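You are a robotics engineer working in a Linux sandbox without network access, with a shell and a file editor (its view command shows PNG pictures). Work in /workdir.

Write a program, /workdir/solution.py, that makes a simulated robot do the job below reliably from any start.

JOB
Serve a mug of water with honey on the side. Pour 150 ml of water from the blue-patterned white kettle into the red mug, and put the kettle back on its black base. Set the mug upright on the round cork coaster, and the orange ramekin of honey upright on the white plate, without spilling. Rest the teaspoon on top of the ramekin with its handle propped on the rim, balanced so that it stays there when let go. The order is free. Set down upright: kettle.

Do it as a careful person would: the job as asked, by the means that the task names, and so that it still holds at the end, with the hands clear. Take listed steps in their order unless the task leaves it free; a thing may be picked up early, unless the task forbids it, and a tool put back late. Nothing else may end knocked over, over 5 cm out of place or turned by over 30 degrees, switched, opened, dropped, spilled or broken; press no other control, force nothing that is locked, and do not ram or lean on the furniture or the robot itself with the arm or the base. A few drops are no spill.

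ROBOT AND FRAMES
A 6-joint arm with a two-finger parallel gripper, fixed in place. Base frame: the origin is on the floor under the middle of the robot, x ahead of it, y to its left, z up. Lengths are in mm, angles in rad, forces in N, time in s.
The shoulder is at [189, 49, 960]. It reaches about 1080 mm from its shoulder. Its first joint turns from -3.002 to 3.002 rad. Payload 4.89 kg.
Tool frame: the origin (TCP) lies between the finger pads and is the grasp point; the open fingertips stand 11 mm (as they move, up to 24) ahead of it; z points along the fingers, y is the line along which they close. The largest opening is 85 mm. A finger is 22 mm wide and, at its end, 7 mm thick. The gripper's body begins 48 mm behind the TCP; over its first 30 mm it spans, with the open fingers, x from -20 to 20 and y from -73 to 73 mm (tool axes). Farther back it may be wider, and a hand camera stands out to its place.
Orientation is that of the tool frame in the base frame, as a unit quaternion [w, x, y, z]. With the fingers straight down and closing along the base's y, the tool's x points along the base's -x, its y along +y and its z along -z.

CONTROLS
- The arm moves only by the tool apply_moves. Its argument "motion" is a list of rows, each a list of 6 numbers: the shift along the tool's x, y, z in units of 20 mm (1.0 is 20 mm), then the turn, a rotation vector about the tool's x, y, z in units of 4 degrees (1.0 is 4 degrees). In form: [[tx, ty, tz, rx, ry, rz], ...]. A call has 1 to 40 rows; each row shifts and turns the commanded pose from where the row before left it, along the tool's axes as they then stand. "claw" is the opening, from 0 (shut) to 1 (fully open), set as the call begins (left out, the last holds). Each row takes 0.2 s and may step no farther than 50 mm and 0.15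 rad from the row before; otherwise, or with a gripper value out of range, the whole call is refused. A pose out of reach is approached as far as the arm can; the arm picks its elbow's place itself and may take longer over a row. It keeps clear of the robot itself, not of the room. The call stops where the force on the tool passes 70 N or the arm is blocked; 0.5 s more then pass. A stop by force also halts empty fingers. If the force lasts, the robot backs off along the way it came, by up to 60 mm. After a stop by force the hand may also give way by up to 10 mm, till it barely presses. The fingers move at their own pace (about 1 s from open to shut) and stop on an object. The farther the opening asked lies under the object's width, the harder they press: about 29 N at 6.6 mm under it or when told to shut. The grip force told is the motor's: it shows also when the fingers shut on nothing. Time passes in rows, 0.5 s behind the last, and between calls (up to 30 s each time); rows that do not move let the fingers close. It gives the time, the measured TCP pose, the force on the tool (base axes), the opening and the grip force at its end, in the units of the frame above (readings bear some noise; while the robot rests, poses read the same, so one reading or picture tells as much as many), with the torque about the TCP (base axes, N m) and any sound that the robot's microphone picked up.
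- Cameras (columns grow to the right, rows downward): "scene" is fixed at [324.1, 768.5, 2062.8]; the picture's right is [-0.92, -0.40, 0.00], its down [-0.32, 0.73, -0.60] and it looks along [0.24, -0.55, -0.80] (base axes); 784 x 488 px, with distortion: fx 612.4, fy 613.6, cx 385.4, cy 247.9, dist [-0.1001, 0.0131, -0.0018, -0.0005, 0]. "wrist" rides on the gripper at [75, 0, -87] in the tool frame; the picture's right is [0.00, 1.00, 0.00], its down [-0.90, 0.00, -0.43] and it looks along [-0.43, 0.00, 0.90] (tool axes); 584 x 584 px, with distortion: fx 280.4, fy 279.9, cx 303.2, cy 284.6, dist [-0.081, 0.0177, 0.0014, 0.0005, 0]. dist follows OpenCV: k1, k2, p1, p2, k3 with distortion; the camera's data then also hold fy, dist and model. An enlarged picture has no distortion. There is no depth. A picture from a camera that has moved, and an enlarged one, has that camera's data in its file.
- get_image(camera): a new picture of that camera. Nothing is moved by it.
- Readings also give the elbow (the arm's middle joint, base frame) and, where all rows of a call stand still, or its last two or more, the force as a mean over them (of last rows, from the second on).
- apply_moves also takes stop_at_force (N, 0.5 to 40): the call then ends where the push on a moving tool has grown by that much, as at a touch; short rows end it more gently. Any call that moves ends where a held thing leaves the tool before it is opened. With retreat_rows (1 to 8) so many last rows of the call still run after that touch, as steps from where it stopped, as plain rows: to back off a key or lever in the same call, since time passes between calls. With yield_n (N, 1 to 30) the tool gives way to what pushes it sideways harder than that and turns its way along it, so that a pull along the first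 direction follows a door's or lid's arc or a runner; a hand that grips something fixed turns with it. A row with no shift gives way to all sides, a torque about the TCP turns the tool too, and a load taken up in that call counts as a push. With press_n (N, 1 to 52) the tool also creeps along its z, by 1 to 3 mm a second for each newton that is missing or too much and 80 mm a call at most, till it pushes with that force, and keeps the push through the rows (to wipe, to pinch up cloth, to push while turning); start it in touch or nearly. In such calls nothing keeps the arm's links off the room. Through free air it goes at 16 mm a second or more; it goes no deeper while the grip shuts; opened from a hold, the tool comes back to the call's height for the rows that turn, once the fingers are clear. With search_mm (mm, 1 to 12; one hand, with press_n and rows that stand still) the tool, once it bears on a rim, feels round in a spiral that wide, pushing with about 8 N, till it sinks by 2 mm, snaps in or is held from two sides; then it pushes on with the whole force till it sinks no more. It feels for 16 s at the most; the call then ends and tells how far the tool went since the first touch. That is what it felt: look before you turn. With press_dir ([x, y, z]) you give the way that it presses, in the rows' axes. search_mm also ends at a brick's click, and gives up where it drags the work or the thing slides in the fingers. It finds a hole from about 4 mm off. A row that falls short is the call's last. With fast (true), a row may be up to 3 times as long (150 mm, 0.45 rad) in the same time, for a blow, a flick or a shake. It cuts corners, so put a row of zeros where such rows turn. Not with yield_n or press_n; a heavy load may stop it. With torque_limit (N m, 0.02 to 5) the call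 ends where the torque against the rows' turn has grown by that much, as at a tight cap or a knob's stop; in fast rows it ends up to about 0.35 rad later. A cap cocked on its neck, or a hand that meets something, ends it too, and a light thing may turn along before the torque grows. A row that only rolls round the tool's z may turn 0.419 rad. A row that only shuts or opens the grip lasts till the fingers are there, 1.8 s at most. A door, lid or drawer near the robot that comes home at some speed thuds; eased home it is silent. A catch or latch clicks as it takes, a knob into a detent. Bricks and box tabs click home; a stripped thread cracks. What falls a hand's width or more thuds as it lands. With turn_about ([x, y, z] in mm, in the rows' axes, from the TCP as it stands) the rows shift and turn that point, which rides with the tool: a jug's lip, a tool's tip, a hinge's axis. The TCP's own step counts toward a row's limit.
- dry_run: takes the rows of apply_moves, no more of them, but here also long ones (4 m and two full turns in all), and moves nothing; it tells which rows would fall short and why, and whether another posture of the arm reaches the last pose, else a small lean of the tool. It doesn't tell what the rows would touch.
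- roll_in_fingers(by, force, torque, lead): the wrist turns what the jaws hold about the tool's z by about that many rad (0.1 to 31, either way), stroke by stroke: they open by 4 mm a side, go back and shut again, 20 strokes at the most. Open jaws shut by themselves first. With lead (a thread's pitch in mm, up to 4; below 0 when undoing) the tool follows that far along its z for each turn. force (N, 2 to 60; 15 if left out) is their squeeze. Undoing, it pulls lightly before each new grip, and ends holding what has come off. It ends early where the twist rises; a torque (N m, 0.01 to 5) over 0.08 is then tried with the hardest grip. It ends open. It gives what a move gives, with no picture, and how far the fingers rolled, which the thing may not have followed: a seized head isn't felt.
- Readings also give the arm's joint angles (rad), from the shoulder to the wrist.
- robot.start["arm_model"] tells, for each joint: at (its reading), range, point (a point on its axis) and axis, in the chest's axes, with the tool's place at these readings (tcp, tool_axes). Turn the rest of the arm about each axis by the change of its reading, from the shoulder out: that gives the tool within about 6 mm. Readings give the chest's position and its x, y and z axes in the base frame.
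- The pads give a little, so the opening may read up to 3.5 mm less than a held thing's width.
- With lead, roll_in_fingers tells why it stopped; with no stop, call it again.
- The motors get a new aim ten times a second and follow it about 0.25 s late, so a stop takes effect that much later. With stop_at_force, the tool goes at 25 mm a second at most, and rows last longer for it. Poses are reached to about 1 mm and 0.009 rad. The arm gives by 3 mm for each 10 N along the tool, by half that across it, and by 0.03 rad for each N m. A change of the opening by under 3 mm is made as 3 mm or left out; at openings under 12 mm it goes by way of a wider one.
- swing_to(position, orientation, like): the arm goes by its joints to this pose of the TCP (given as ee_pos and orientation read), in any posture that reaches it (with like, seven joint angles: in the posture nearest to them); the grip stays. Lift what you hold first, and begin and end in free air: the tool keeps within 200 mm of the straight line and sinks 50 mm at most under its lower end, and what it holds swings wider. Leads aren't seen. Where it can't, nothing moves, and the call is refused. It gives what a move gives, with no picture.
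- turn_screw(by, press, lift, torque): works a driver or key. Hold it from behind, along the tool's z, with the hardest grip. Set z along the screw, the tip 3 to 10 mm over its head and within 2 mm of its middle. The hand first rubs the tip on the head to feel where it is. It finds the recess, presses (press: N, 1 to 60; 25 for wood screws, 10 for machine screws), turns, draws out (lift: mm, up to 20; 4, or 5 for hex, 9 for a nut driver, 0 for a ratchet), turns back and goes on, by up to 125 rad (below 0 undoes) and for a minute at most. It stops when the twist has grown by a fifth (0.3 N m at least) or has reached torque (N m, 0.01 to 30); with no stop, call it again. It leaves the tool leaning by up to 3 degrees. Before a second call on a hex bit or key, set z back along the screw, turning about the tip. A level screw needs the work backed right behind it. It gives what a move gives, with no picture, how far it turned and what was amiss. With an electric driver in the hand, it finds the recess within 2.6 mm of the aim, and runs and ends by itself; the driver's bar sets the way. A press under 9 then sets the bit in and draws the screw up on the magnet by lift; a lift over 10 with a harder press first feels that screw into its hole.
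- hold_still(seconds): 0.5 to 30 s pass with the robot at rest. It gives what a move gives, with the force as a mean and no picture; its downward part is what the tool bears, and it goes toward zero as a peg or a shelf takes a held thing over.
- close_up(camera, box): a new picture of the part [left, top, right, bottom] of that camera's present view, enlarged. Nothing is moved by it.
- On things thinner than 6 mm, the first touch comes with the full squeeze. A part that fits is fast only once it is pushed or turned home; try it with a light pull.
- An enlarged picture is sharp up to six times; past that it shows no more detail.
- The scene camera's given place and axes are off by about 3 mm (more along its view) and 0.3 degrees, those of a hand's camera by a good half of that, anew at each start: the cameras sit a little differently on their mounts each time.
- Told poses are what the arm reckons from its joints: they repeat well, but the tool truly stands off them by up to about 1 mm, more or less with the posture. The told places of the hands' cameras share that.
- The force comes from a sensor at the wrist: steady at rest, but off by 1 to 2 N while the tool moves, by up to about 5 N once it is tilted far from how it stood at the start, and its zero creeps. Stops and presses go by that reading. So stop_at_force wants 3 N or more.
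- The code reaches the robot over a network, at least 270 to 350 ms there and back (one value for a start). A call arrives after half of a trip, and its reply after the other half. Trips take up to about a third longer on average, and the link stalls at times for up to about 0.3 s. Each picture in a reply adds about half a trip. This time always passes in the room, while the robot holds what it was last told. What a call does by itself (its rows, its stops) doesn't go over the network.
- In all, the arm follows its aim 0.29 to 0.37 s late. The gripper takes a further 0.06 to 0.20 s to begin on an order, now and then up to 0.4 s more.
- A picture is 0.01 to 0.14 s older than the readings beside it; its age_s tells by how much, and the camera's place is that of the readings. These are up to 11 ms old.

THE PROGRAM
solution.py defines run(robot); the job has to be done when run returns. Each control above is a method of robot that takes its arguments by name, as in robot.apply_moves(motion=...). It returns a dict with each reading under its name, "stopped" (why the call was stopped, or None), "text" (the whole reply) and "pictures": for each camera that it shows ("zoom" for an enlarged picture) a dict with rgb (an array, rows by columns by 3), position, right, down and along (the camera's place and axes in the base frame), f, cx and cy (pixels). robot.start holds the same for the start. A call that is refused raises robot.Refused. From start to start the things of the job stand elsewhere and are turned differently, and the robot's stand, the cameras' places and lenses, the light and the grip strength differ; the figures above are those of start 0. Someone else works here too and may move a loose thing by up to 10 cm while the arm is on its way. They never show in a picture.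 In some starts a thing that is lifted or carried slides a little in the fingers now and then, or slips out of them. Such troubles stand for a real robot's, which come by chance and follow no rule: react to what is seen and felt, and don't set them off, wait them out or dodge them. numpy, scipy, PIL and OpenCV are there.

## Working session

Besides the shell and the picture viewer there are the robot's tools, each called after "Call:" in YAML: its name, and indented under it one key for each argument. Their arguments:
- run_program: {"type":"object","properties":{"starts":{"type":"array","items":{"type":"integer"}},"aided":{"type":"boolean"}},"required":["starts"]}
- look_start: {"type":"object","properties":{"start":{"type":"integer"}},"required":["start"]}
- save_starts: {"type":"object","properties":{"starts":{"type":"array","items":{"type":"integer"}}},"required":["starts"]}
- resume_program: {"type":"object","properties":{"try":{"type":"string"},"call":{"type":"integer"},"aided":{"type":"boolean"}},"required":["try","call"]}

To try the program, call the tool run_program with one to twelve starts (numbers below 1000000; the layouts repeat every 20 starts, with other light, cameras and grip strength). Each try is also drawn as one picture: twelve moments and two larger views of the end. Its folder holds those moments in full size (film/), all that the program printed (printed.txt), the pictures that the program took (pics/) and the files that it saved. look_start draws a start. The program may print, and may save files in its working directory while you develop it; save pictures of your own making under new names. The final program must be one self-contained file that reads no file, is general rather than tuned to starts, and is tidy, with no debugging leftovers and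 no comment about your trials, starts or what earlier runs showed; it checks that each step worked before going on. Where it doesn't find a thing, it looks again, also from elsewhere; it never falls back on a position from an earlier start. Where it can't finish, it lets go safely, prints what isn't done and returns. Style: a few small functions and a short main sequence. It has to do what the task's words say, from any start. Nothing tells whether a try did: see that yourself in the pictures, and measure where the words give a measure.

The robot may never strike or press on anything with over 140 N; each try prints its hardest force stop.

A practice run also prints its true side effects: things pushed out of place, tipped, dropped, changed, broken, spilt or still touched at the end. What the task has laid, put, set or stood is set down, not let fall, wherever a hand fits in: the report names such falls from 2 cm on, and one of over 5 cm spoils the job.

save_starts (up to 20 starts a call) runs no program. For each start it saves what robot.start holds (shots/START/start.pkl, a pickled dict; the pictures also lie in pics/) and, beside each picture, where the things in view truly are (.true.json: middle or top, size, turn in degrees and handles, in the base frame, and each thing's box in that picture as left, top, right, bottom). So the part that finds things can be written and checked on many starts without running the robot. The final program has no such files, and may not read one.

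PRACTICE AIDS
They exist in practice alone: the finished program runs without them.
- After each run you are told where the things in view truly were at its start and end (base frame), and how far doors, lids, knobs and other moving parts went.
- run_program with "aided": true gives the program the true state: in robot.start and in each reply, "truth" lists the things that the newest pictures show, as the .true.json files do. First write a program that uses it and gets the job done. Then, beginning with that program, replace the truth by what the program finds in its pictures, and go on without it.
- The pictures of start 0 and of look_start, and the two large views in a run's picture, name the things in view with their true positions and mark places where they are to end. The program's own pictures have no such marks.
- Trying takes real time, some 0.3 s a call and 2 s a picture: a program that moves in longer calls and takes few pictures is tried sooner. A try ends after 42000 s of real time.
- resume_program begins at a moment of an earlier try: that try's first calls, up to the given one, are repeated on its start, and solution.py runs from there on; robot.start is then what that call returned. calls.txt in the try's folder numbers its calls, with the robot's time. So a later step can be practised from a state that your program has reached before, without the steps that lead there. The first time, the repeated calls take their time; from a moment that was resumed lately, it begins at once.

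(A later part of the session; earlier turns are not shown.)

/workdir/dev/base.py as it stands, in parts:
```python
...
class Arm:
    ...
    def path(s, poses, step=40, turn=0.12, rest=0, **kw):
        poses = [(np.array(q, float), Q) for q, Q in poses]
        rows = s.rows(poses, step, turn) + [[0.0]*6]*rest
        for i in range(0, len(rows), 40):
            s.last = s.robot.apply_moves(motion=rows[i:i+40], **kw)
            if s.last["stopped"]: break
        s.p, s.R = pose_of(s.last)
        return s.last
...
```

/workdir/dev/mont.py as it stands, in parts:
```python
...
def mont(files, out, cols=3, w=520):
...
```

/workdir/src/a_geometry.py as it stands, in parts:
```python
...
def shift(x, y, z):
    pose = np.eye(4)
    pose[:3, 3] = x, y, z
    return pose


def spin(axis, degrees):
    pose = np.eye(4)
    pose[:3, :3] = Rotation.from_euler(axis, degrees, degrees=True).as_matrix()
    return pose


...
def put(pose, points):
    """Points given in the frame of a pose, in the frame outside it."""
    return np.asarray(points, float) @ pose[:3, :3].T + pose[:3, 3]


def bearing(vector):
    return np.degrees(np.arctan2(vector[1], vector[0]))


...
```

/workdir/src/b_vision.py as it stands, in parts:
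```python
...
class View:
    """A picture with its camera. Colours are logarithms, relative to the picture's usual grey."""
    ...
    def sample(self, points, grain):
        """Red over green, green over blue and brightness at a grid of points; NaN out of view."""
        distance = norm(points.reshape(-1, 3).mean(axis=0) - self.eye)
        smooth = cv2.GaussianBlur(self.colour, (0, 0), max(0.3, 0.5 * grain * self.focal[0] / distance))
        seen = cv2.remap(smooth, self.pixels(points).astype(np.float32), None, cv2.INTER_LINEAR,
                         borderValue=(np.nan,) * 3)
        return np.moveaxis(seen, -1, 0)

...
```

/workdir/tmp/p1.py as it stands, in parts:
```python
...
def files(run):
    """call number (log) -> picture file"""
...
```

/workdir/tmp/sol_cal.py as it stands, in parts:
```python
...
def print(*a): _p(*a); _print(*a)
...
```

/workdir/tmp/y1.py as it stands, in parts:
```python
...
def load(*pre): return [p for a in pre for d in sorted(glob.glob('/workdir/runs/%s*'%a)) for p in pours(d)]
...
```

```bash
cd /workdir; cat tmp/p1.py; cat dev/mont.py; cat src/b_vision.py; cat src/a_geometry.py
```

```text
import pickle,glob,json,sys,numpy as np
def files(run):
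    """call number (log) -> picture file"""
    L=pickle.load(open(run+'/log.pkl','rb')); fs=sorted(f for f in glob.glob(run+'/pics/*.png') if not f.split('/')[-1].startswith('000'))
    J=[json.load(open(f[:-3]+'json')) for f in fs]; out={}; j=0
    for i,(name,kw,r) in enumerate(L['calls']):
        if name in('get_image','close_up'):
            p=next(iter(r['pictures'].values())); k=j
            while k<len(fs) and not (np.allclose(J[k]['position'],p['position'],atol=.2) and abs(J[k]['f']-p['f'])<.5 and np.allclose(J[k]['along'],p['along'],atol=2e-3) and abs(J[k]['cx']-p['cx'])<.5): k+=1
            if k<len(fs): out[i+1]=fs[k]; j=k+1
    return out
if __name__=='__main__':
    F=files(sys.argv[1]); print(*[F[int(n)] for n in sys.argv[2:]])
import sys, cv2, numpy as np
def mont(files, out, cols=3, w=520):
    ims=[cv2.imread(f) if isinstance(f,str) else f for f in files]
    ims=[cv2.resize(i,(w,int(i.shape[0]*w/i.shape[1])),interpolation=cv2.INTER_AREA if i.shape[1]>w else cv2.INTER_CUBIC) for i in ims]
    rows=[]
    for i in range(0,len(ims),cols):
        r=ims[i:i+cols]; h=max(x.shape[0] for x in r)
        row=np.zeros((h,w*cols,3),np.uint8)
        for j,x in enumerate(r): row[:x.shape[0],j*w:j*w+w]=x
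        rows.append(row)
    cv2.imwrite(out,np.vstack(rows))
if __name__=="__main__":
    mont(sys.argv[4:],sys.argv[1],int(sys.argv[2]),int(sys.argv[3]))
# ---------------------------------------------------------------- pictures

class View:
    """A picture with its camera. Colours are logarithms, relative to the picture's usual grey."""

    def __init__(self, picture, robot=None, grey=None):
        self.robot = robot
        self.eye = np.array(picture["position"], float)
        self.axes = np.array([picture["right"], picture["down"], picture["along"]], float)
        self.focal = np.array([picture["f"], picture.get("fy", picture["f"])])
        self.middle = np.array([picture["cx"], picture["cy"]])
        self.lens = np.array(picture.get("dist", np.zeros(5)), float)
        rgb = np.log(picture["rgb"].astype(np.float32) + 4)
        colour = np.dstack([rgb[..., 0] - rgb[..., 1], rgb[..., 1] - rgb[..., 2], rgb[..., 1]])
        lit = colour[..., 2] > np.percentile(colour[..., 2], 80) - 0.8
        self.grey = np.median(colour[lit], axis=0) if grey is None else grey
        self.colour = colour - self.grey

    def enlarged(self, point, radius):
        """A new picture of the part around a point, from the hand's camera as it still stands."""
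        size = self.colour.shape[1::-1]
        half = min(1.2 * radius * self.focal[0] / norm(point - self.eye), min(size) / 2)
        middle = np.clip(self.pixels(point), half, np.subtract(size, half))
        box = np.r_[middle - half, middle + half].astype(int).tolist()
        return View(self.robot.close_up(camera="wrist", box=box)["pictures"]["zoom"], grey=self.grey)

    def pixels(self, points):
        x, y, depth = np.moveaxis((points - self.eye) @ self.axes.T, -1, 0)
        x, y = (np.clip(v / np.maximum(depth, 1), -1.6, 1.6) for v in (x, y))
        k1, k2, p1, p2, k3 = self.lens
        r2 = x * x + y * y
        gain = 1 + r2 * (k1 + r2 * (k2 + r2 * k3))
        bent = np.stack([x * gain + 2 * p1 * x * y + p2 * (r2 + 2 * x * x),
                         y * gain + 2 * p2 * x * y + p1 * (r2 + 2 * y * y)], axis=-1)
        return bent * self.focal + self.middle

    def rays(self, pixels):
        if not len(pixels):
            return np.zeros((0, 3))
        flat = ((pixels - self.middle) / self.focal).reshape(-1, 1, 2)
        flat = cv2.undistortPoints(flat, np.eye(3), self.lens).reshape(-1, 2)
        rays = np.c_[flat, np.ones(len(flat))] @ self.axes
        return rays / norm(rays, axis=1, keepdims=True)

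    def sample(self, points, grain):
        """Red over green, green over blue and brightness at a grid of points; NaN out of view."""
        distance = norm(points.reshape(-1, 3).mean(axis=0) - self.eye)
        smooth = cv2.GaussianBlur(self.colour, (0, 0), max(0.3, 0.5 * grain * self.focal[0] / distance))
        seen = cv2.remap(smooth, self.pixels(points).astype(np.float32), None, cv2.INTER_LINEAR,
                         borderValue=(np.nan,) * 3)
        return np.moveaxis(seen, -1, 0)

    def from_above(self, centre, z, cells, grain):
        """The level plane at height z as a map: rows run along y, columns along x."""
        offsets = np.arange(-cells, cells + 1) * grain
        x, y = np.meshgrid(centre[0] + offsets, centre[1] + offsets)
        return self.sample(np.dstack([x, y, np.full_like(x, z)]), grain)


def mug_rim(rg, gb, light, at):
    red = rg - gb
    return ramp(at(red, 38.5) - at(red, 33.5), 0.06, 0.25) * ramp(at(red, 38.5), 0.05, 0.2)


def ramekin_rim(rg, gb, light, at):
    warm = rg + gb
    honey = cv2.dilate(np.nan_to_num(ramp(gb - rg, 0.25, 0.45)), np.ones((9, 9)))
    return ramp(at(rg, 39.5) - at(rg, 34.5), 0.03, 0.2) * ramp(at(warm, 39.5), 0.1, 0.4) * at(honey, 18).max(axis=0)


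def coaster_edge(rg, gb, light, at):
    cork = ramp(np.hypot(rg - 0.24, gb - 0.34), 0.2, 0.09)
    return at(cork, 46) * at(cork, 41) * ramp(at(gb, 46) - at(gb, 50), 0.03, 0.25)


def plate_band(rg, gb, light, at):
    line = np.minimum(at(light, 73.5), at(light, 81.5)) - at(light, 77.5)
    return np.maximum(ramp(line, 0.03, 0.25), 0.5 * ramp(at(light, 82) - at(light, 88), 0.1, 0.3)) \
        * ramp(at(light, 68), -0.1, 0.1) * ramp(at(rg, 68), 0.15, 0.08)


def base_edge(rg, gb, light, at):
    return ramp(at(light, 91) - at(light, 87), 0.1, 0.8) * ramp(at(light, 80), -0.6, -0.9)


OUTLINE = {"mug": mug_rim, "ramekin": ramekin_rim, "coaster": coaster_edge, "plate": plate_band, "base": base_edge}


def best_circle(view, kind, near, reach, grain):
    """The place with the most of the thing's outline around it, and the share of the outline seen."""
    cells, border = int(reach / grain), int(95 / grain)
    width = 2 * cells + 1

    def at(image, radius):
        corners = np.rint(circle(radius / grain, 0, 48)).astype(int) + border
        return np.stack([image[y:y + width, x:x + width] for x, y, _ in corners])

    colours = view.from_above(near, near[2] + SIZE[kind][1], cells + border, grain)
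    score = np.nan_to_num(OUTLINE[kind](*colours, at)).mean(axis=0)
    row, column = np.unravel_index(score.argmax(), score.shape)
    rows, columns = np.nonzero(score >= 0.92 * score.max())
    peak = np.hypot(rows - row, columns - column) * grain < 5
    place = near + grain * np.array([columns[peak].mean() - cells, rows[peak].mean() - cells, 0])
    return shift(*place), score.max()


def mug_turn(view, mug):
    """The bearing of the mug's handle: where there is most red beside the mug; else behind it."""
    turns = bearing(mug[:3, 3] - view.eye) + np.arange(0, 360, 10)
    points = np.array([put(mug @ spin("z", turn), [(52, 0, 80), (62, 0, 78), (70, 0, 70), (76, 0, 58)])
                       for turn in turns])
    rg, gb, _ = view.sample(points, 2)
    ways = np.linspace(points, view.eye, 120) - mug[:3, 3]
    by_body = ((norm(ways[..., :2], axis=-1) < 44) & (ways[..., 2] < 96)).any(axis=0)
    beyond = np.linspace(points, 2 * points - view.eye, 120) - mug[:3, 3]
    by_body |= ((norm(beyond[..., :2], axis=-1) < 44) & (beyond[..., 2] > 0)).any(axis=0)
    red = ((rg - gb > 0.15) & (rg > 0.3) & ~by_body).sum(axis=1)
    red = 2 * red + np.roll(red, 1) + np.roll(red, -1)
    return turns[red.argmax()]


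def water_in(view, mug):
    """The water in the mug in ml, from the blue-grey band on its far wall; 0 if none is seen."""
    depths = np.arange(-10, 84, 0.25)
    far = shift(*mug[:3, 3]) @ spin("z", bearing(mug[:3, 3] - view.eye))
    wall = np.stack([put(far @ spin("z", turn), [(36.4, 0, 93 - depth) for depth in depths])
                     for turn in range(-20, 21, 2)], axis=1)
    rg, gb, _ = np.median(np.nan_to_num(view.sample(wall, 0.5)), axis=2)
    step = np.r_[-np.ones(8), 0, np.ones(8)] / 8
    rim = np.convolve(rg, step, "same")[:80].argmax()
    band = np.convolve(rg + gb, step, "same") * (depths > depths[rim] + 8) * (depths < 81)
    return 4.14 * (89.3 - depths[band.argmax()] + depths[rim]) if band.max() > 0.08 else 0


"""Serve a mug of water with honey on the side.

Lengths are in mm and angles in degrees. A pose is a 4 x 4 matrix in the robot's base frame.
A thing's own frame has its origin under its middle; x points to the spout, or to the spoon's bowl.
"""
from itertools import product

import cv2
import numpy as np
from numpy.linalg import inv, norm
from scipy.optimize import least_squares
from scipy.spatial.transform import Rotation

COUNTER = 915
FIRST_JOINT = (60, 0)
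WANTED_ML = 150

# Radius and height of each thing, and the height at which it bears another.
SIZE = {"mug": (40, 93), "ramekin": (42, 41), "coaster": (48, 6), "plate": (85, 22),
        "spoon": (70, 8), "base": (89, 22)}
SEAT = {"coaster": 6, "plate": 5, "base": 16, "ramekin": 41}


class Trouble(Exception):
    """A step did not work."""


# ---------------------------------------------------------------- geometry

def shift(x, y, z):
    pose = np.eye(4)
    pose[:3, 3] = x, y, z
    return pose


def spin(axis, degrees):
    pose = np.eye(4)
    pose[:3, :3] = Rotation.from_euler(axis, degrees, degrees=True).as_matrix()
    return pose


def nudged(pose, pivot, by):
    """The pose shifted along its own axes, and turned by a rotation vector about one of its points."""
    nudge = shift(*np.add(pivot, by[:3]))
    nudge[:3, :3] = Rotation.from_rotvec(by[3:], degrees=True).as_matrix()
    return pose @ nudge @ shift(*np.negative(pivot))


def put(pose, points):
    """Points given in the frame of a pose, in the frame outside it."""
    return np.asarray(points, float) @ pose[:3, :3].T + pose[:3, 3]


def bearing(vector):
    return np.degrees(np.arctan2(vector[1], vector[0]))


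def raised(pose, height):
    return shift(0, 0, height) @ pose


def apart(one, other):
    """The level distance between two poses."""
    return norm(one[:2, 3] - other[:2, 3])


def outward(pose):
    """The bearing of a pose from the robot's first joint."""
    return bearing(pose[:2, 3] - FIRST_JOINT)


def tilt_of(pose):
    return np.degrees(np.arccos(min(1.0, pose[2, 2])))


def circle(radius, z, count):
    angles = np.arange(count) * 2 * np.pi / count
    return np.c_[radius * np.cos(angles), radius * np.sin(angles), np.full(count, z)]


def in_steps(poses, length, degrees):
    """The way through the poses, without the first, in steps of at most this length and turn.

    The turn about the vertical is kept apart from the rest, so that what is level at both ends stays level.
    """
    for start, end in zip(poses, poses[1:]):
        way = end[:3, 3] - start[:3, 3]
        _, _, z, w = Rotation.from_matrix((end @ inv(start))[:3, :3]).as_quat(canonical=True)
        yaw = 2 * bearing([w, z])
        rest = Rotation.from_matrix((spin("z", -yaw) @ end @ inv(start))[:3, :3]).as_rotvec(degrees=True)
        count = int(max(norm(way) / length, norm([yaw, *rest]) / degrees)) + 1
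        for part in np.arange(1, count + 1) / count:
            turn = spin("z", part * yaw) @ nudged(np.eye(4), (0, 0, 0), (0, 0, 0, *(part * rest)))
            yield shift(*(start[:3, 3] + part * way)) @ turn @ shift(*-start[:3, 3]) @ start


def ramp(value, low, high):
    return np.clip((value - low) / (high - low), 0, 1)
```

```bash
cd /workdir; cat dev/log.py; cat dev/cal.py; cat tmp/x3.py
```

```text
# ======== development wrapper ========
import time as _time; _T0 = _time.time()
import pickle as _pk, sys as _sys, traceback as _tb
np.set_printoptions(suppress=True, precision=1, linewidth=220)
_L = {"calls": [], "t": 0.0, "truth": {}, "states": {}, "views": [], "arm": None}
_NAME = {'mug': 'mug', 'ramekin': 'ramekin', 'coaster': 'cork coaster', 'plate': 'side plate', 'spoon': 'teaspoon', 'kettle': 'ceramic kettle', 'base': 'kettle base'}
_F = open("log.txt", "w")
def _p(*a): _print("%3d %5.1f" % (len(_L["calls"]), _L["t"]), *a, file=_F, flush=True)
_print = print
def print(*a): _p(*a); _print(*a)
def _truth(r):
    t = r.get("truth")
    if t is not None and r.get("pictures"):
        t = t["things"] if isinstance(t, dict) else t
        _L["truth"] = {x["name"]: x for x in t}
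class _Robot:
    def __init__(s, robot): s.r = robot; s.start = robot.start; s.Refused = robot.Refused; _truth(s.start)
    def __getattr__(s, name):
        def call(**kw):
            a = _L["arm"]
            if a is not None: _L["states"][len(_L["calls"])] = {k: (dict(v) if k == "things" else v) for k, v in a.__dict__.items() if k != "robot"}
            r = getattr(s.r, name)(**kw); _L["t"] = r.get("time", _L["t"]); _truth(r)
            _L["calls"].append((name, kw, {k: ({c: {x: y for x, y in p.items() if x != "rgb"} for c, p in v.items()} if k == "pictures" else v) for k, v in r.items()}))
            snd = [l for l in r["text"].split("\n") if "sound" in l or "hear" in l]
            if r.get("stopped") or snd or "stop_at_force" in kw or kw.get("claw") == 0:
                _p("   ", name, "STOP" if r.get("stopped") else "", str(r.get("stopped"))[:150], r.get("ee_pos"), "F", r.get("force"), "gap", r.get("finger_gap"), r.get("finger_force"), snd)
            return r
        return call
def _tr(name, pose):
    t = _L["truth"].get(_NAME.get(name))
    if t is None or pose is None: return "" if t is None else "truth %s" % t["centre"]
    if name == "kettle": return "err c %s h %s tilt %s" % (put(pose, [-6.5, 0, 89]) - t["centre"], put(pose, [-125.6, 0, 115]) - t["handles"][0], t["tilt"])
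    c = np.array(t["centre"], float); c[2] = t["foot_top_z"][0]; yaw = t["yaw"] + 90 * (name == "spoon")
    if name == "mug": c[:2] -= 19.5 * np.array([np.cos(np.radians(yaw)), np.sin(np.radians(yaw))])
    return "err %s" % (pose[:3, 3] - c) + (" dyaw %.1f" % ((bearing(pose[:, 0]) - yaw + 180) % 360 - 180) if name in ("mug", "spoon") else "") + " tilt %s" % t["tilt"]
def _wrap(name, show, owner=None):
    f = getattr(owner, name) if owner else globals()[name]
    def g(*a, **k):
        out = f(*a, **k); show(out, *a, **k); return out
    setattr(owner, name, g) if owner else globals().__setitem__(name, g)
def _enter(name):
    f = globals()[name]
    def g(*a, **k):
        _p("==", name, "wall %d" % (_time.time() - _T0), [x if isinstance(x, str) else round(float(x), 1) for x in a[1:] if isinstance(x, (str, float, int))]); return f(*a, **k)
    globals()[name] = g
_wrap("best_circle", lambda o, *a: _L.__setitem__("score", o[1])); _wrap("best_spoon", lambda o, *a: (_L.__setitem__("score", o[1]), _p("   spoon", a[2], "%.2f" % o[1], _tr("spoon", o[0]))))
def _spot(o, view, name, near, reach):
    _L["views"].append((len(_L["calls"]), name, near, reach, view.grey, o, _L["score"]))
    _p("spot", name, reach, "score %.2f" % _L["score"], None if o is None else o[:3, 3], _tr(name, o))
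_wrap("spot", _spot)
def _kettle(o, view, guesses, *more):
    a = _L["arm"]
    if o is None: return _p("kettle None", len(coloured_rays(view)[0]), _tr("kettle", None))
    h = inv(o) @ a.pose; rays, _, pale = coloured_rays(view)
    _p("kettle", o[:3, 3], "tilt %.1f pitch %.1f beta %.1f" % (tilt_of(o), pitch_of(o), (bearing(o[:, 1]) - 90) % 360), "tcp", h[:3, 3], "phi %.1f psi %.1f lean %.1f" % (np.degrees(np.arctan2(h[2, 0], -h[2, 1])), bearing(h[:, 2]) + 90, -np.degrees(np.arcsin(h[2, 2]))),
       "gap", _L["gap"], "agree %.2f" % (np.sum(off_pattern(o, view.eye, rays) < .7) / (len(rays) + np.sum(off_pattern(o, view.eye, pale[norm(np.cross(pale, put(o, [0, 0, 90]) - view.eye), axis=1) < 140]) < -.3))), _tr("kettle", o))
_wrap("best_kettle", _kettle)
_wrap("note", lambda o, a, r: _L.update(gap=r["finger_gap"], arm=a if hasattr(a, "in_hand") else _L["arm"]), Arm)
_wrap("water_in", lambda o, v, m: _p("WATER %.1f" % o, "view %.1f" % np.degrees(np.arcsin((v.eye[2] - m[2, 3] - 93) / norm(v.eye - put(m, [0, 0, 93]))))))
_wrap("weigh", lambda o, a, s: _p("      load %.1f" % o, "roll %.2f" % bearing([-a.pose[2, 1], a.pose[2, 0]])), Arm)
_wrap("sharpened", lambda o, v, k, p: _p("sharp pitch %.2f side %.1f" % (pitch_of(o), np.degrees(np.arcsin(o[2, 1]))), _tr("kettle", o)))
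_wrap("pour", lambda o, a, w: _p("BRIM %.2f" % a.brim))
_wrap("spot_kettle", lambda o, a: _p("spot_kettle", None if o is None else (o[:3, 3], round(bearing(o[:, 0]), 1))))
_wrap("lies_on", lambda o, a, n, s: _p("lies_on", n, s, o))
for _n in ("serve", "pick_up", "carry_to", "set_down", "bring_mug", "take_kettle", "peek", "measure", "pour", "tilt_over_mug", "right_kettle", "return_kettle"): _enter(_n)
_run = run
def run(robot):
    try: globals().get("_main", _run)(_Robot(robot))
    except Exception: print(_tb.format_exc())
    _L.pop("arm"); _pk.dump(_L, open("log.pkl", "wb"))
_C = {"n": 0}
def _scale(arm, what):
    loads = []
    for i in range(16):
        r = arm.robot.apply_moves(motion=[[0, 0, 0.1 * (-1) ** (i + 1), 0, 0, 0]] + [[0] * 6] * 4); loads.append(-102 * r["mean force"][2])
    arm.note(r); _p("SCALE", what, "%.1f sd %.1f" % (np.mean(loads), np.std(loads)))
_pick_up = pick_up
def pick_up(arm, name, bound_for):
    _pick_up(arm, name, bound_for)
    if name == "mug": _scale(arm, "mug")
_grip = Arm.grip
def _grip2(arm, gap):
    if gap == 0 and arm.held == "mug": _scale(arm, "hand")
    _grip(arm, gap)
Arm.grip = _grip2
_serve_water = serve_water
def serve_water(arm):
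    global WANTED_ML
    _serve_water(arm)
    if not _C["n"]:
        _C["n"] = 1; WANTED_ML = measure(arm) + 18
        _serve_water(arm)
_bring_mug = bring_mug
def bring_mug(arm):
    if not _C["n"]: _bring_mug(arm)
import glob,json,cv2,numpy as np,re,sys
sys.path.insert(0,'dev'); sys.path.insert(0,'tmp'); from mont import mont; from p1 import files
ims=[]
for d in sorted(glob.glob('runs/%s_*'%sys.argv[1])):
    F=files(d); l=[l.split() for l in open(d+'/log.txt') if 'WATER' in l][-1]
    im=cv2.imread(F[int(l[0])]); im=cv2.resize(im,(400,400),interpolation=cv2.INTER_AREA); cv2.putText(im,d[9:]+' '+l[3],(3,16),0,.55,(0,255,255),2); ims.append(im)
mont(ims,'tmp/a.png',4,400)
```

```bash
cd /workdir; cat > tmp/x4.py <<'EOF'
import glob,json,cv2,numpy as np,re,sys
sys.path.insert(0,'dev'); sys.path.insert(0,'tmp'); from mont import mont; from p1 import files
ims=[]; k=int(sys.argv[2])
for d in sorted(glob.glob('runs/%s_*'%sys.argv[1])):
    F=files(d); L=[l.split() for l in open(d+'/log.txt') if 'WATER' in l]; l=L[k]
    im=cv2.imread(F[int(l[0])]); im=cv2.resize(im,(400,400),interpolation=cv2.INTER_AREA); cv2.putText(im,d[9:]+' '+l[3],(3,16),0,.55,(0,255,255),2); ims.append(im)
mont(ims,'tmp/a.png',4,400)
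EOF
python3 tmp/x4.py 022 1
```

```text
(no output)
```

View /workdir/tmp/a.png

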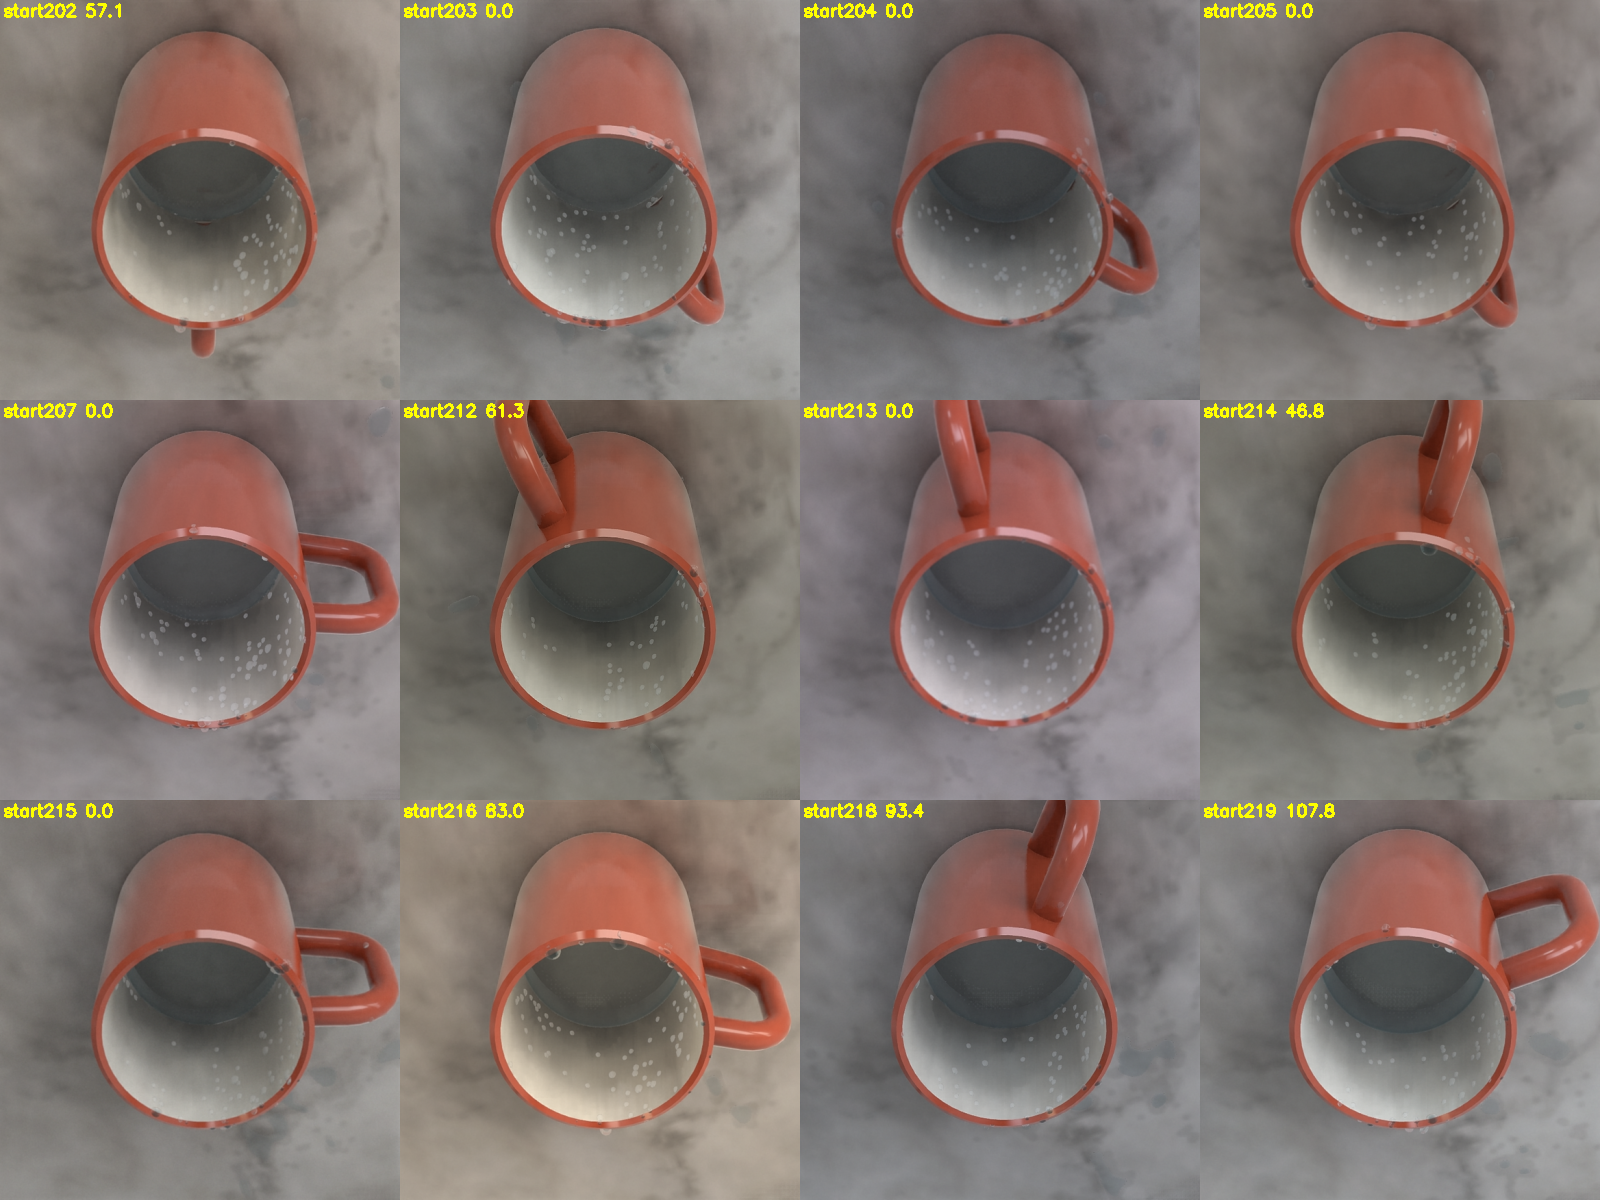

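```bash
cd /workdir; cat > tmp/w1.py <<'EOF'
import glob,json,cv2,numpy as np,re,sys,pickle
sys.path.insert(0,'dev'); sys.path.insert(0,'tmp'); sys.path.insert(0,'.'); from mont import mont; from p1 import files
src=open('src/a_geometry.py').read()+open('src/b_vision.py').read(); exec(src)
D=[]
for d in sorted(glob.glob('runs/022_*')+glob.glob('runs/020_*')):
    F=files(d); Lg=pickle.load(open(d+'/log.pkl','rb'))
    V={v[0]:v for v in Lg['views']}
    for l in [l.split() for l in open(d+'/log.txt') if 'WATER' in l]:
        n=int(l[0]); v=V[n]
        if n not in F: continue
        pic=dict(Lg['calls'][n-1][2]['pictures']['zoom']); pic['rgb']=cv2.imread(F[n])[...,::-1].copy()
        D.append(dict(run=d,n=n,water=float(l[3]),pic=pic,grey=v[4],mug=v[5]))
pickle.dump(D,open('tmp/water.pkl','wb')); print(len(D))
EOF
python3 tmp/w1.py
cat > tmp/w2.py <<'EOF'
import pickle,sys,numpy as np,cv2
exec(open('src/a_geometry.py').read()+open('src/b_vision.py').read())
D=[d for d in pickle.load(open('tmp/water.pkl','rb')) if '022' in d['run']]
def prof(d):
    view=View(d['pic'],grey=d['grey']); mug=d['mug']
    depths = np.arange(-10, 100, 0.25)
    far = shift(*mug[:3, 3]) @ spin("z", bearing(mug[:3, 3] - view.eye))
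    wall = np.stack([put(far @ spin("z", turn), [(36.4, 0, 93 - depth) for depth in depths]) for turn in range(-20, 21, 2)], axis=1)
    return depths,np.median(np.nan_to_num(view.sample(wall, 0.5)), axis=2)
runs=sorted({d['run'] for d in D}); ims=[]
for r in runs:
    im=np.full((400,520,3),255,np.uint8)
    for x in range(40,101,10): cv2.line(im,(int((x-40)*8.5),0),(int((x-40)*8.5),400),(220,220,220),1); cv2.putText(im,str(x),(int((x-40)*8.5),395),0,.4,(0,0,0))
    for d,c in zip([d for d in D if d['run']==r],[(0,0,0),(0,0,255),(255,0,0)]):
        z,(rg,gb,li)=prof(d); s=rg+gb; s=s-s[(z>40)&(z<45)].mean(); li=li-li[(z>40)&(z<45)].mean()
        cv2.polylines(im,[np.c_[(z-40)*8.5,50-s*600].astype(np.int32)],False,c,1)
        cv2.polylines(im,[np.c_[(z-40)*8.5,220-li*150].astype(np.int32)],False,c,1)
    cv2.putText(im,r[9:]+' '+' '.join('%d'%d['water'] for d in D if d['run']==r),(3,16),0,.5,(0,100,0),1); ims.append(im)
sys.path.insert(0,'dev'); from mont import mont
mont(ims,'tmp/a.png',3,520)
EOF
python3 tmp/w2.py
```

```text
104
```

View /workdir/tmp/a.png

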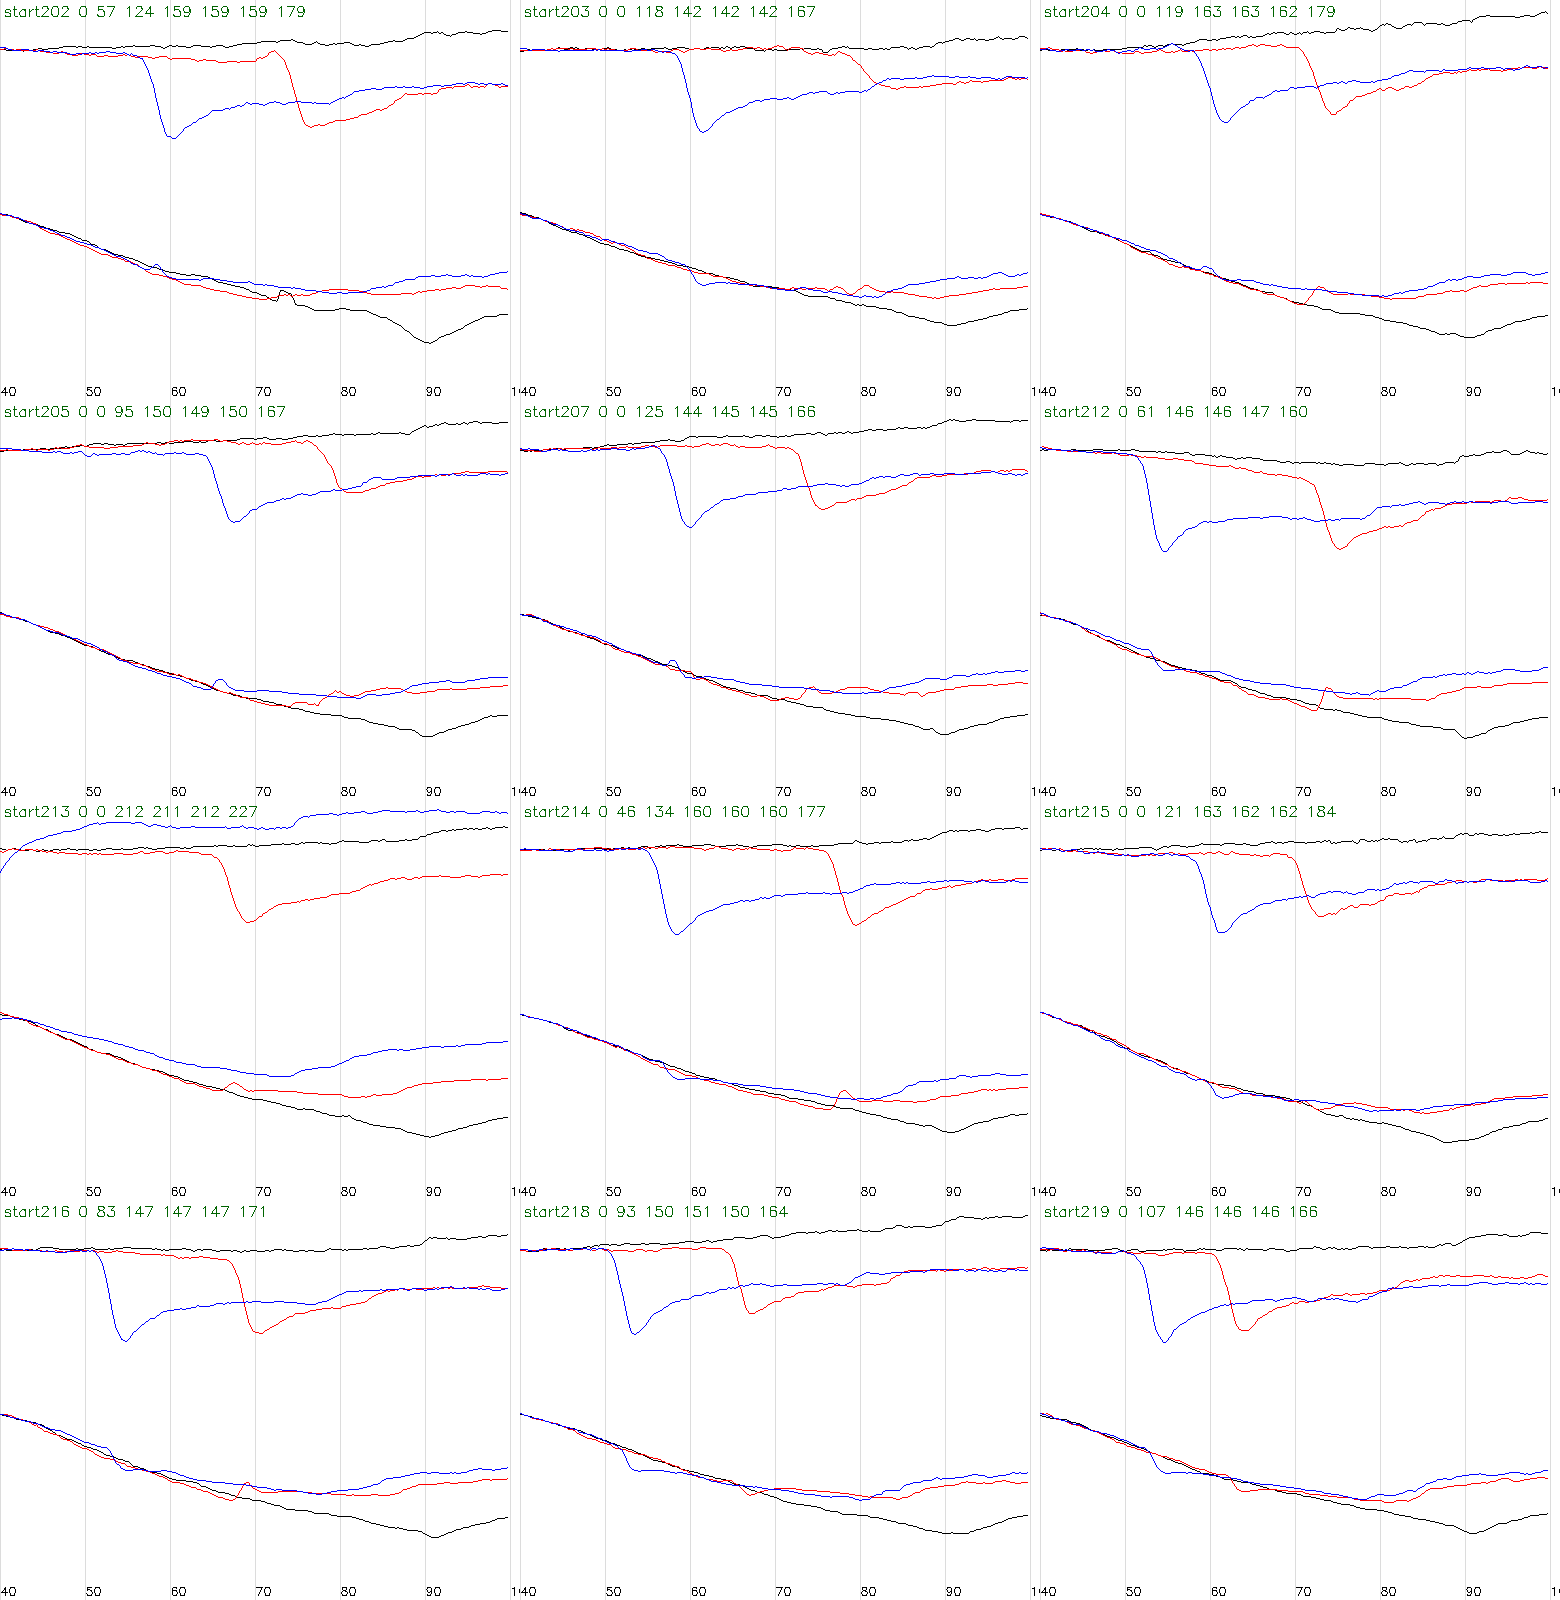

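```bash
cd /workdir; cat > tmp/w3.py <<'EOF'
import pickle,sys,numpy as np,cv2
exec(open('src/a_geometry.py').read()+open('src/b_vision.py').read())
D=pickle.load(open('tmp/water.pkl','rb'))
def w(d,n):
    view=View(d['pic'],grey=d['grey']); mug=d['mug']
    depths = np.arange(-10, 92, 0.25)
    far = shift(*mug[:3, 3]) @ spin("z", bearing(mug[:3, 3] - view.eye))
    wall = np.stack([put(far @ spin("z", turn), [(36.4, 0, 93 - depth) for depth in depths]) for turn in range(-20, 21, 2)], axis=1)
    rg,gb,_=np.median(np.nan_to_num(view.sample(wall, 0.5)), axis=2)
    step = np.r_[-np.ones(8), 0, np.ones(8)] / 8
    rim = np.convolve(rg, step, "same")[:80].argmax()
    step = np.r_[-np.ones(n), 0, np.ones(n)] / n
    band = np.convolve(rg + gb, step, "same") * (depths > depths[rim] + 10) * (depths < 88)
    k=band.argmax(); rest=band[np.abs(depths-depths[k])>6].max()
    return 4.14 * (89.3 - depths[k] + depths[rim]), band.max(), rest, depths[rim]
for d in D:
    print(d['run'][5:],d['n'],d['water'],*['| %.1f %.3f %.3f rim %.1f'%w(d,n) for n in (8,12)])
EOF
python3 tmp/w3.py
```

```text
020_start1 44 0.0 | 53.0 0.005 0.003 rim -1.5 | 57.1 0.006 0.003 rim -1.5
020_start1 130 157.5 | 157.5 0.111 0.007 rim -1.5 | 157.5 0.120 0.006 rim -1.5
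020_start10 44 0.0 | 54.0 0.005 0.004 rim -0.5 | 54.0 0.005 0.003 rim -0.5
020_start10 128 156.5 | 156.5 0.106 0.005 rim -0.5 | 157.5 0.114 0.004 rim -0.5
020_start11 44 0.0 | 222.7 0.002 0.002 rim -0.2 | 222.7 0.002 0.002 rim -0.2
020_start11 120 155.5 | 155.5 0.104 0.004 rim -0.5 | 155.5 0.111 0.005 rim -0.5
020_start120 44 0.0 | 98.5 0.008 0.005 rim -1.0 | 98.5 0.007 0.006 rim -1.0
020_start120 127 171.0 | 171.0 0.120 0.005 rim -1.0 | 172.0 0.131 0.007 rim -1.0
020_start123 44 0.0 | 238.3 0.005 0.003 rim -0.8 | 240.3 0.005 0.004 rim -0.8
020_start123 135 194.8 | 194.8 0.115 0.005 rim -0.8 | 194.8 0.125 0.005 rim -0.8
020_start13 44 0.0 | 89.2 0.006 0.006 rim -1.2 | 204.1 0.006 0.005 rim -1.2
020_start13 128 193.8 | 193.8 0.129 0.006 rim -1.2 | 194.8 0.139 0.007 rim -1.2
020_start15 44 0.0 | 58.2 0.003 0.003 rim -0.5 | 200.0 0.004 0.002 rim -0.5
020_start15 148 185.5 | 185.5 0.118 0.005 rim -0.5 | 185.5 0.130 0.007 rim -0.5
020_start17 44 0.0 | 191.7 0.003 0.002 rim -0.2 | 194.8 0.003 0.002 rim -0.2
020_start17 128 179.3 | 179.3 0.116 0.003 rim -0.5 | 180.3 0.124 0.002 rim -0.5
020_start4 44 0.0 | 254.8 0.006 0.003 rim -0.5 | 252.7 0.008 0.004 rim -0.5
020_start4 134 186.5 | 186.5 0.117 0.005 rim -0.5 | 186.5 0.124 0.007 rim -0.5
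020_start6 45 0.0 | 34.4 0.009 0.004 rim -0.5 | 31.3 0.010 0.005 rim -0.5
020_start6 131 173.1 | 173.1 0.104 0.005 rim -0.8 | 173.1 0.112 0.006 rim -0.8
020_start8 30 0.0 | 243.4 0.020 0.006 rim -0.5 | 241.4 0.025 0.007 rim -0.5
020_start8 122 135.8 | 135.8 0.096 0.021 rim -0.8 | 135.8 0.106 0.024 rim -0.8
020_start8 194 153.4 | 153.4 0.100 0.018 rim -0.8 | 154.4 0.110 0.023 rim -0.8
020_start9 44 0.0 | 168.9 0.003 0.003 rim -0.5 | 105.8 0.003 0.003 rim -0.5
020_start9 129 162.7 | 162.7 0.102 0.005 rim -0.8 | 163.7 0.111 0.005 rim -0.8
022_start202 30 0.0 | 57.1 0.005 0.004 rim -0.8 | 206.2 0.005 0.005 rim -0.8
022_start202 104 57.1 | 57.1 0.088 0.006 rim -1.0 | 57.1 0.099 0.006 rim -1.0
022_start202 184 124.4 | 124.4 0.098 0.005 rim -1.0 | 124.4 0.110 0.006 rim -1.0
022_start202 258 159.6 | 159.6 0.114 0.005 rim -0.8 | 160.6 0.124 0.006 rim -0.8
022_start202 261 159.6 | 159.6 0.114 0.008 rim -1.0 | 159.6 0.125 0.008 rim -1.0
022_start202 264 159.6 | 159.6 0.114 0.008 rim -0.8 | 160.6 0.124 0.008 rim -0.8
022_start202 332 179.3 | 179.3 0.121 0.009 rim -0.5 | 180.3 0.130 0.010 rim -0.5
022_start203 76 0.0 | 87.1 0.005 0.003 rim -1.0 | 87.1 0.004 0.002 rim -1.0
022_start203 138 0.0 | 33.3 0.033 0.009 rim -1.0 | 32.3 0.040 0.010 rim -1.0
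022_start203 206 118.2 | 118.2 0.100 0.003 rim -1.0 | 118.2 0.109 0.003 rim -1.0
022_start203 274 142.0 | 142.0 0.108 0.003 rim -1.0 | 142.0 0.117 0.004 rim -1.0
022_start203 277 142.0 | 142.0 0.108 0.002 rim -1.0 | 142.0 0.117 0.002 rim -1.0
022_start203 280 142.0 | 142.0 0.110 0.004 rim -1.0 | 142.0 0.119 0.005 rim -1.0
022_start203 350 167.9 | 167.9 0.121 0.004 rim -1.0 | 167.9 0.130 0.003 rim -1.0
022_start204 76 0.0 | 250.7 0.006 0.004 rim -0.5 | 252.7 0.007 0.004 rim -0.5
022_start204 152 0.0 | 67.5 0.074 0.006 rim -0.5 | 68.5 0.085 0.007 rim -0.5
022_start204 218 119.2 | 119.2 0.084 0.005 rim -0.5 | 120.3 0.094 0.007 rim -0.5
022_start204 292 163.7 | 163.7 0.102 0.005 rim -0.5 | 163.7 0.110 0.005 rim -0.5
022_start204 295 163.7 | 163.7 0.101 0.005 rim -0.5 | 163.7 0.110 0.006 rim -0.5
022_start204 298 162.7 | 162.7 0.101 0.005 rim -0.5 | 163.7 0.111 0.007 rim -0.5
022_start204 368 179.3 | 179.3 0.110 0.006 rim -0.8 | 180.3 0.119 0.007 rim -0.8
022_start205 86 0.0 | 260.0 0.003 0.002 rim -0.5 | 327.3 0.003 0.002 rim -0.5
022_start205 174 0.0 | 40.6 0.054 0.005 rim -0.5 | 40.6 0.064 0.005 rim -0.5
022_start205 244 95.4 | 95.4 0.082 0.004 rim -0.5 | 96.5 0.091 0.004 rim -0.5
022_start205 340 150.3 | 150.3 0.102 0.004 rim -0.5 | 151.3 0.111 0.004 rim -0.5
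022_start205 343 149.2 | 149.2 0.099 0.004 rim -0.8 | 150.3 0.109 0.004 rim -0.8
022_start205 346 150.3 | 150.3 0.103 0.004 rim -0.5 | 150.3 0.111 0.005 rim -0.5
022_start205 418 167.9 | 167.9 0.109 0.004 rim -1.0 | 168.9 0.117 0.004 rim -1.0
022_start207 76 0.0 | 249.6 0.003 0.002 rim -1.0 | 253.8 0.004 0.003 rim -1.0
022_start207 158 0.0 | 60.2 0.076 0.004 rim -1.0 | 61.3 0.084 0.004 rim -1.0
022_start207 234 125.4 | 125.4 0.097 0.003 rim -1.0 | 125.4 0.107 0.003 rim -1.0
022_start207 310 144.1 | 144.1 0.105 0.003 rim -1.2 | 145.1 0.113 0.003 rim -1.2
022_start207 313 145.1 | 145.1 0.105 0.002 rim -1.2 | 145.1 0.113 0.003 rim -1.2
022_start207 316 145.1 | 145.1 0.103 0.004 rim -1.0 | 146.1 0.111 0.004 rim -1.0
022_start207 392 166.8 | 166.8 0.113 0.002 rim -1.2 | 166.8 0.120 0.003 rim -1.2
022_start212 86 0.0 | 91.3 0.004 0.003 rim -1.0 | 89.2 0.005 0.005 rim -1.0
022_start212 169 61.3 | 61.3 0.083 0.007 rim -1.0 | 62.3 0.093 0.010 rim -1.0
022_start212 250 146.1 | 146.1 0.123 0.006 rim -1.0 | 147.2 0.132 0.007 rim -1.0
022_start212 253 146.1 | 146.1 0.124 0.006 rim -1.0 | 147.2 0.134 0.007 rim -1.0
022_start212 256 147.2 | 147.2 0.124 0.006 rim -0.8 | 148.2 0.134 0.007 rim -0.8
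022_start212 331 160.6 | 160.6 0.126 0.005 rim -0.8 | 160.6 0.136 0.006 rim -0.8
022_start213 76 0.0 | 275.5 0.003 0.002 rim -0.5 | 275.5 0.003 0.003 rim -0.5
022_start213 155 0.0 | 90.3 0.078 0.004 rim -0.5 | 90.3 0.089 0.005 rim -0.5
022_start213 236 212.4 | 212.4 0.114 0.005 rim -0.5 | 212.4 0.124 0.005 rim -0.5
022_start213 239 211.3 | 211.3 0.115 0.005 rim -0.8 | 211.3 0.124 0.006 rim -0.8
022_start213 242 212.4 | 212.4 0.117 0.006 rim -0.5 | 212.4 0.127 0.005 rim -0.5
022_start213 311 227.9 | 227.9 0.120 0.004 rim -0.8 | 227.9 0.130 0.005 rim -0.8
022_start214 76 0.0 | 73.7 0.002 0.002 rim -0.2 | 70.6 0.002 0.001 rim -0.2
022_start214 156 46.8 | 46.8 0.088 0.003 rim -0.5 | 46.8 0.099 0.002 rim -0.5
022_start214 226 134.8 | 134.8 0.105 0.002 rim -0.2 | 134.8 0.115 0.002 rim -0.2
022_start214 297 160.6 | 160.6 0.112 0.002 rim -0.5 | 161.7 0.120 0.002 rim -0.5
022_start214 300 160.6 | 160.6 0.111 0.004 rim -0.5 | 161.7 0.121 0.004 rim -0.5
022_start214 303 160.6 | 160.6 0.114 0.002 rim -0.5 | 161.7 0.123 0.003 rim -0.5
022_start214 377 177.2 | 177.2 0.116 0.003 rim -0.2 | 177.2 0.124 0.003 rim -0.2
022_start215 76 0.0 | 27.1 0.004 0.002 rim -0.5 | 28.2 0.002 0.001 rim -0.5
022_start215 160 0.0 | 73.7 0.074 0.004 rim -0.5 | 73.7 0.083 0.004 rim -0.5
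022_start215 242 121.3 | 121.3 0.092 0.005 rim -0.5 | 121.3 0.102 0.005 rim -0.5
022_start215 322 163.7 | 163.7 0.113 0.002 rim -0.5 | 164.8 0.121 0.002 rim -0.5
022_start215 325 162.7 | 162.7 0.110 0.003 rim -0.8 | 162.7 0.119 0.003 rim -0.8
022_start215 328 162.7 | 162.7 0.110 0.005 rim -0.8 | 163.7 0.119 0.004 rim -0.8
022_start215 396 184.4 | 184.4 0.119 0.002 rim -0.5 | 184.4 0.129 0.002 rim -0.5
022_start216 76 0.0 | 173.1 0.002 0.002 rim -0.8 | 127.5 0.002 0.002 rim -0.8
022_start216 162 83.0 | 83.0 0.093 0.005 rim -0.8 | 83.0 0.102 0.005 rim -0.8
022_start216 236 147.2 | 147.2 0.112 0.003 rim -1.0 | 147.2 0.122 0.003 rim -1.0
022_start216 239 147.2 | 147.2 0.112 0.003 rim -1.0 | 147.2 0.122 0.003 rim -1.0
022_start216 242 147.2 | 147.2 0.112 0.003 rim -1.0 | 147.2 0.122 0.005 rim -1.0
022_start216 322 171.0 | 171.0 0.120 0.004 rim -1.0 | 171.0 0.130 0.004 rim -1.0
022_start218 76 0.0 | 252.7 0.004 0.003 rim -1.0 | 252.7 0.005 0.004 rim -1.0
022_start218 154 93.4 | 93.4 0.083 0.003 rim -1.0 | 94.4 0.089 0.004 rim -1.0
022_start218 226 150.3 | 150.3 0.108 0.003 rim -1.0 | 151.3 0.115 0.004 rim -1.0
022_start218 229 151.3 | 151.3 0.108 0.003 rim -0.8 | 151.3 0.115 0.004 rim -0.8
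022_start218 232 150.3 | 150.3 0.109 0.003 rim -1.0 | 151.3 0.116 0.003 rim -1.0
022_start218 304 164.8 | 164.8 0.109 0.004 rim -1.0 | 164.8 0.115 0.004 rim -1.0
022_start219 76 0.0 | 217.6 0.002 0.002 rim -1.0 | 217.6 0.002 0.001 rim -1.0
022_start219 168 107.8 | 107.8 0.095 0.005 rim -1.2 | 107.8 0.105 0.006 rim -1.2
022_start219 236 146.1 | 146.1 0.110 0.004 rim -1.0 | 147.2 0.120 0.004 rim -1.0
022_start219 239 146.1 | 146.1 0.113 0.004 rim -1.2 | 146.1 0.121 0.004 rim -1.2
022_start219 242 146.1 | 146.1 0.106 0.005 rim -1.2 | 146.1 0.116 0.006 rim -1.2
022_start219 318 166.8 | 166.8 0.119 0.004 rim -1.0 | 167.9 0.128 0.004 rim -1.0
```

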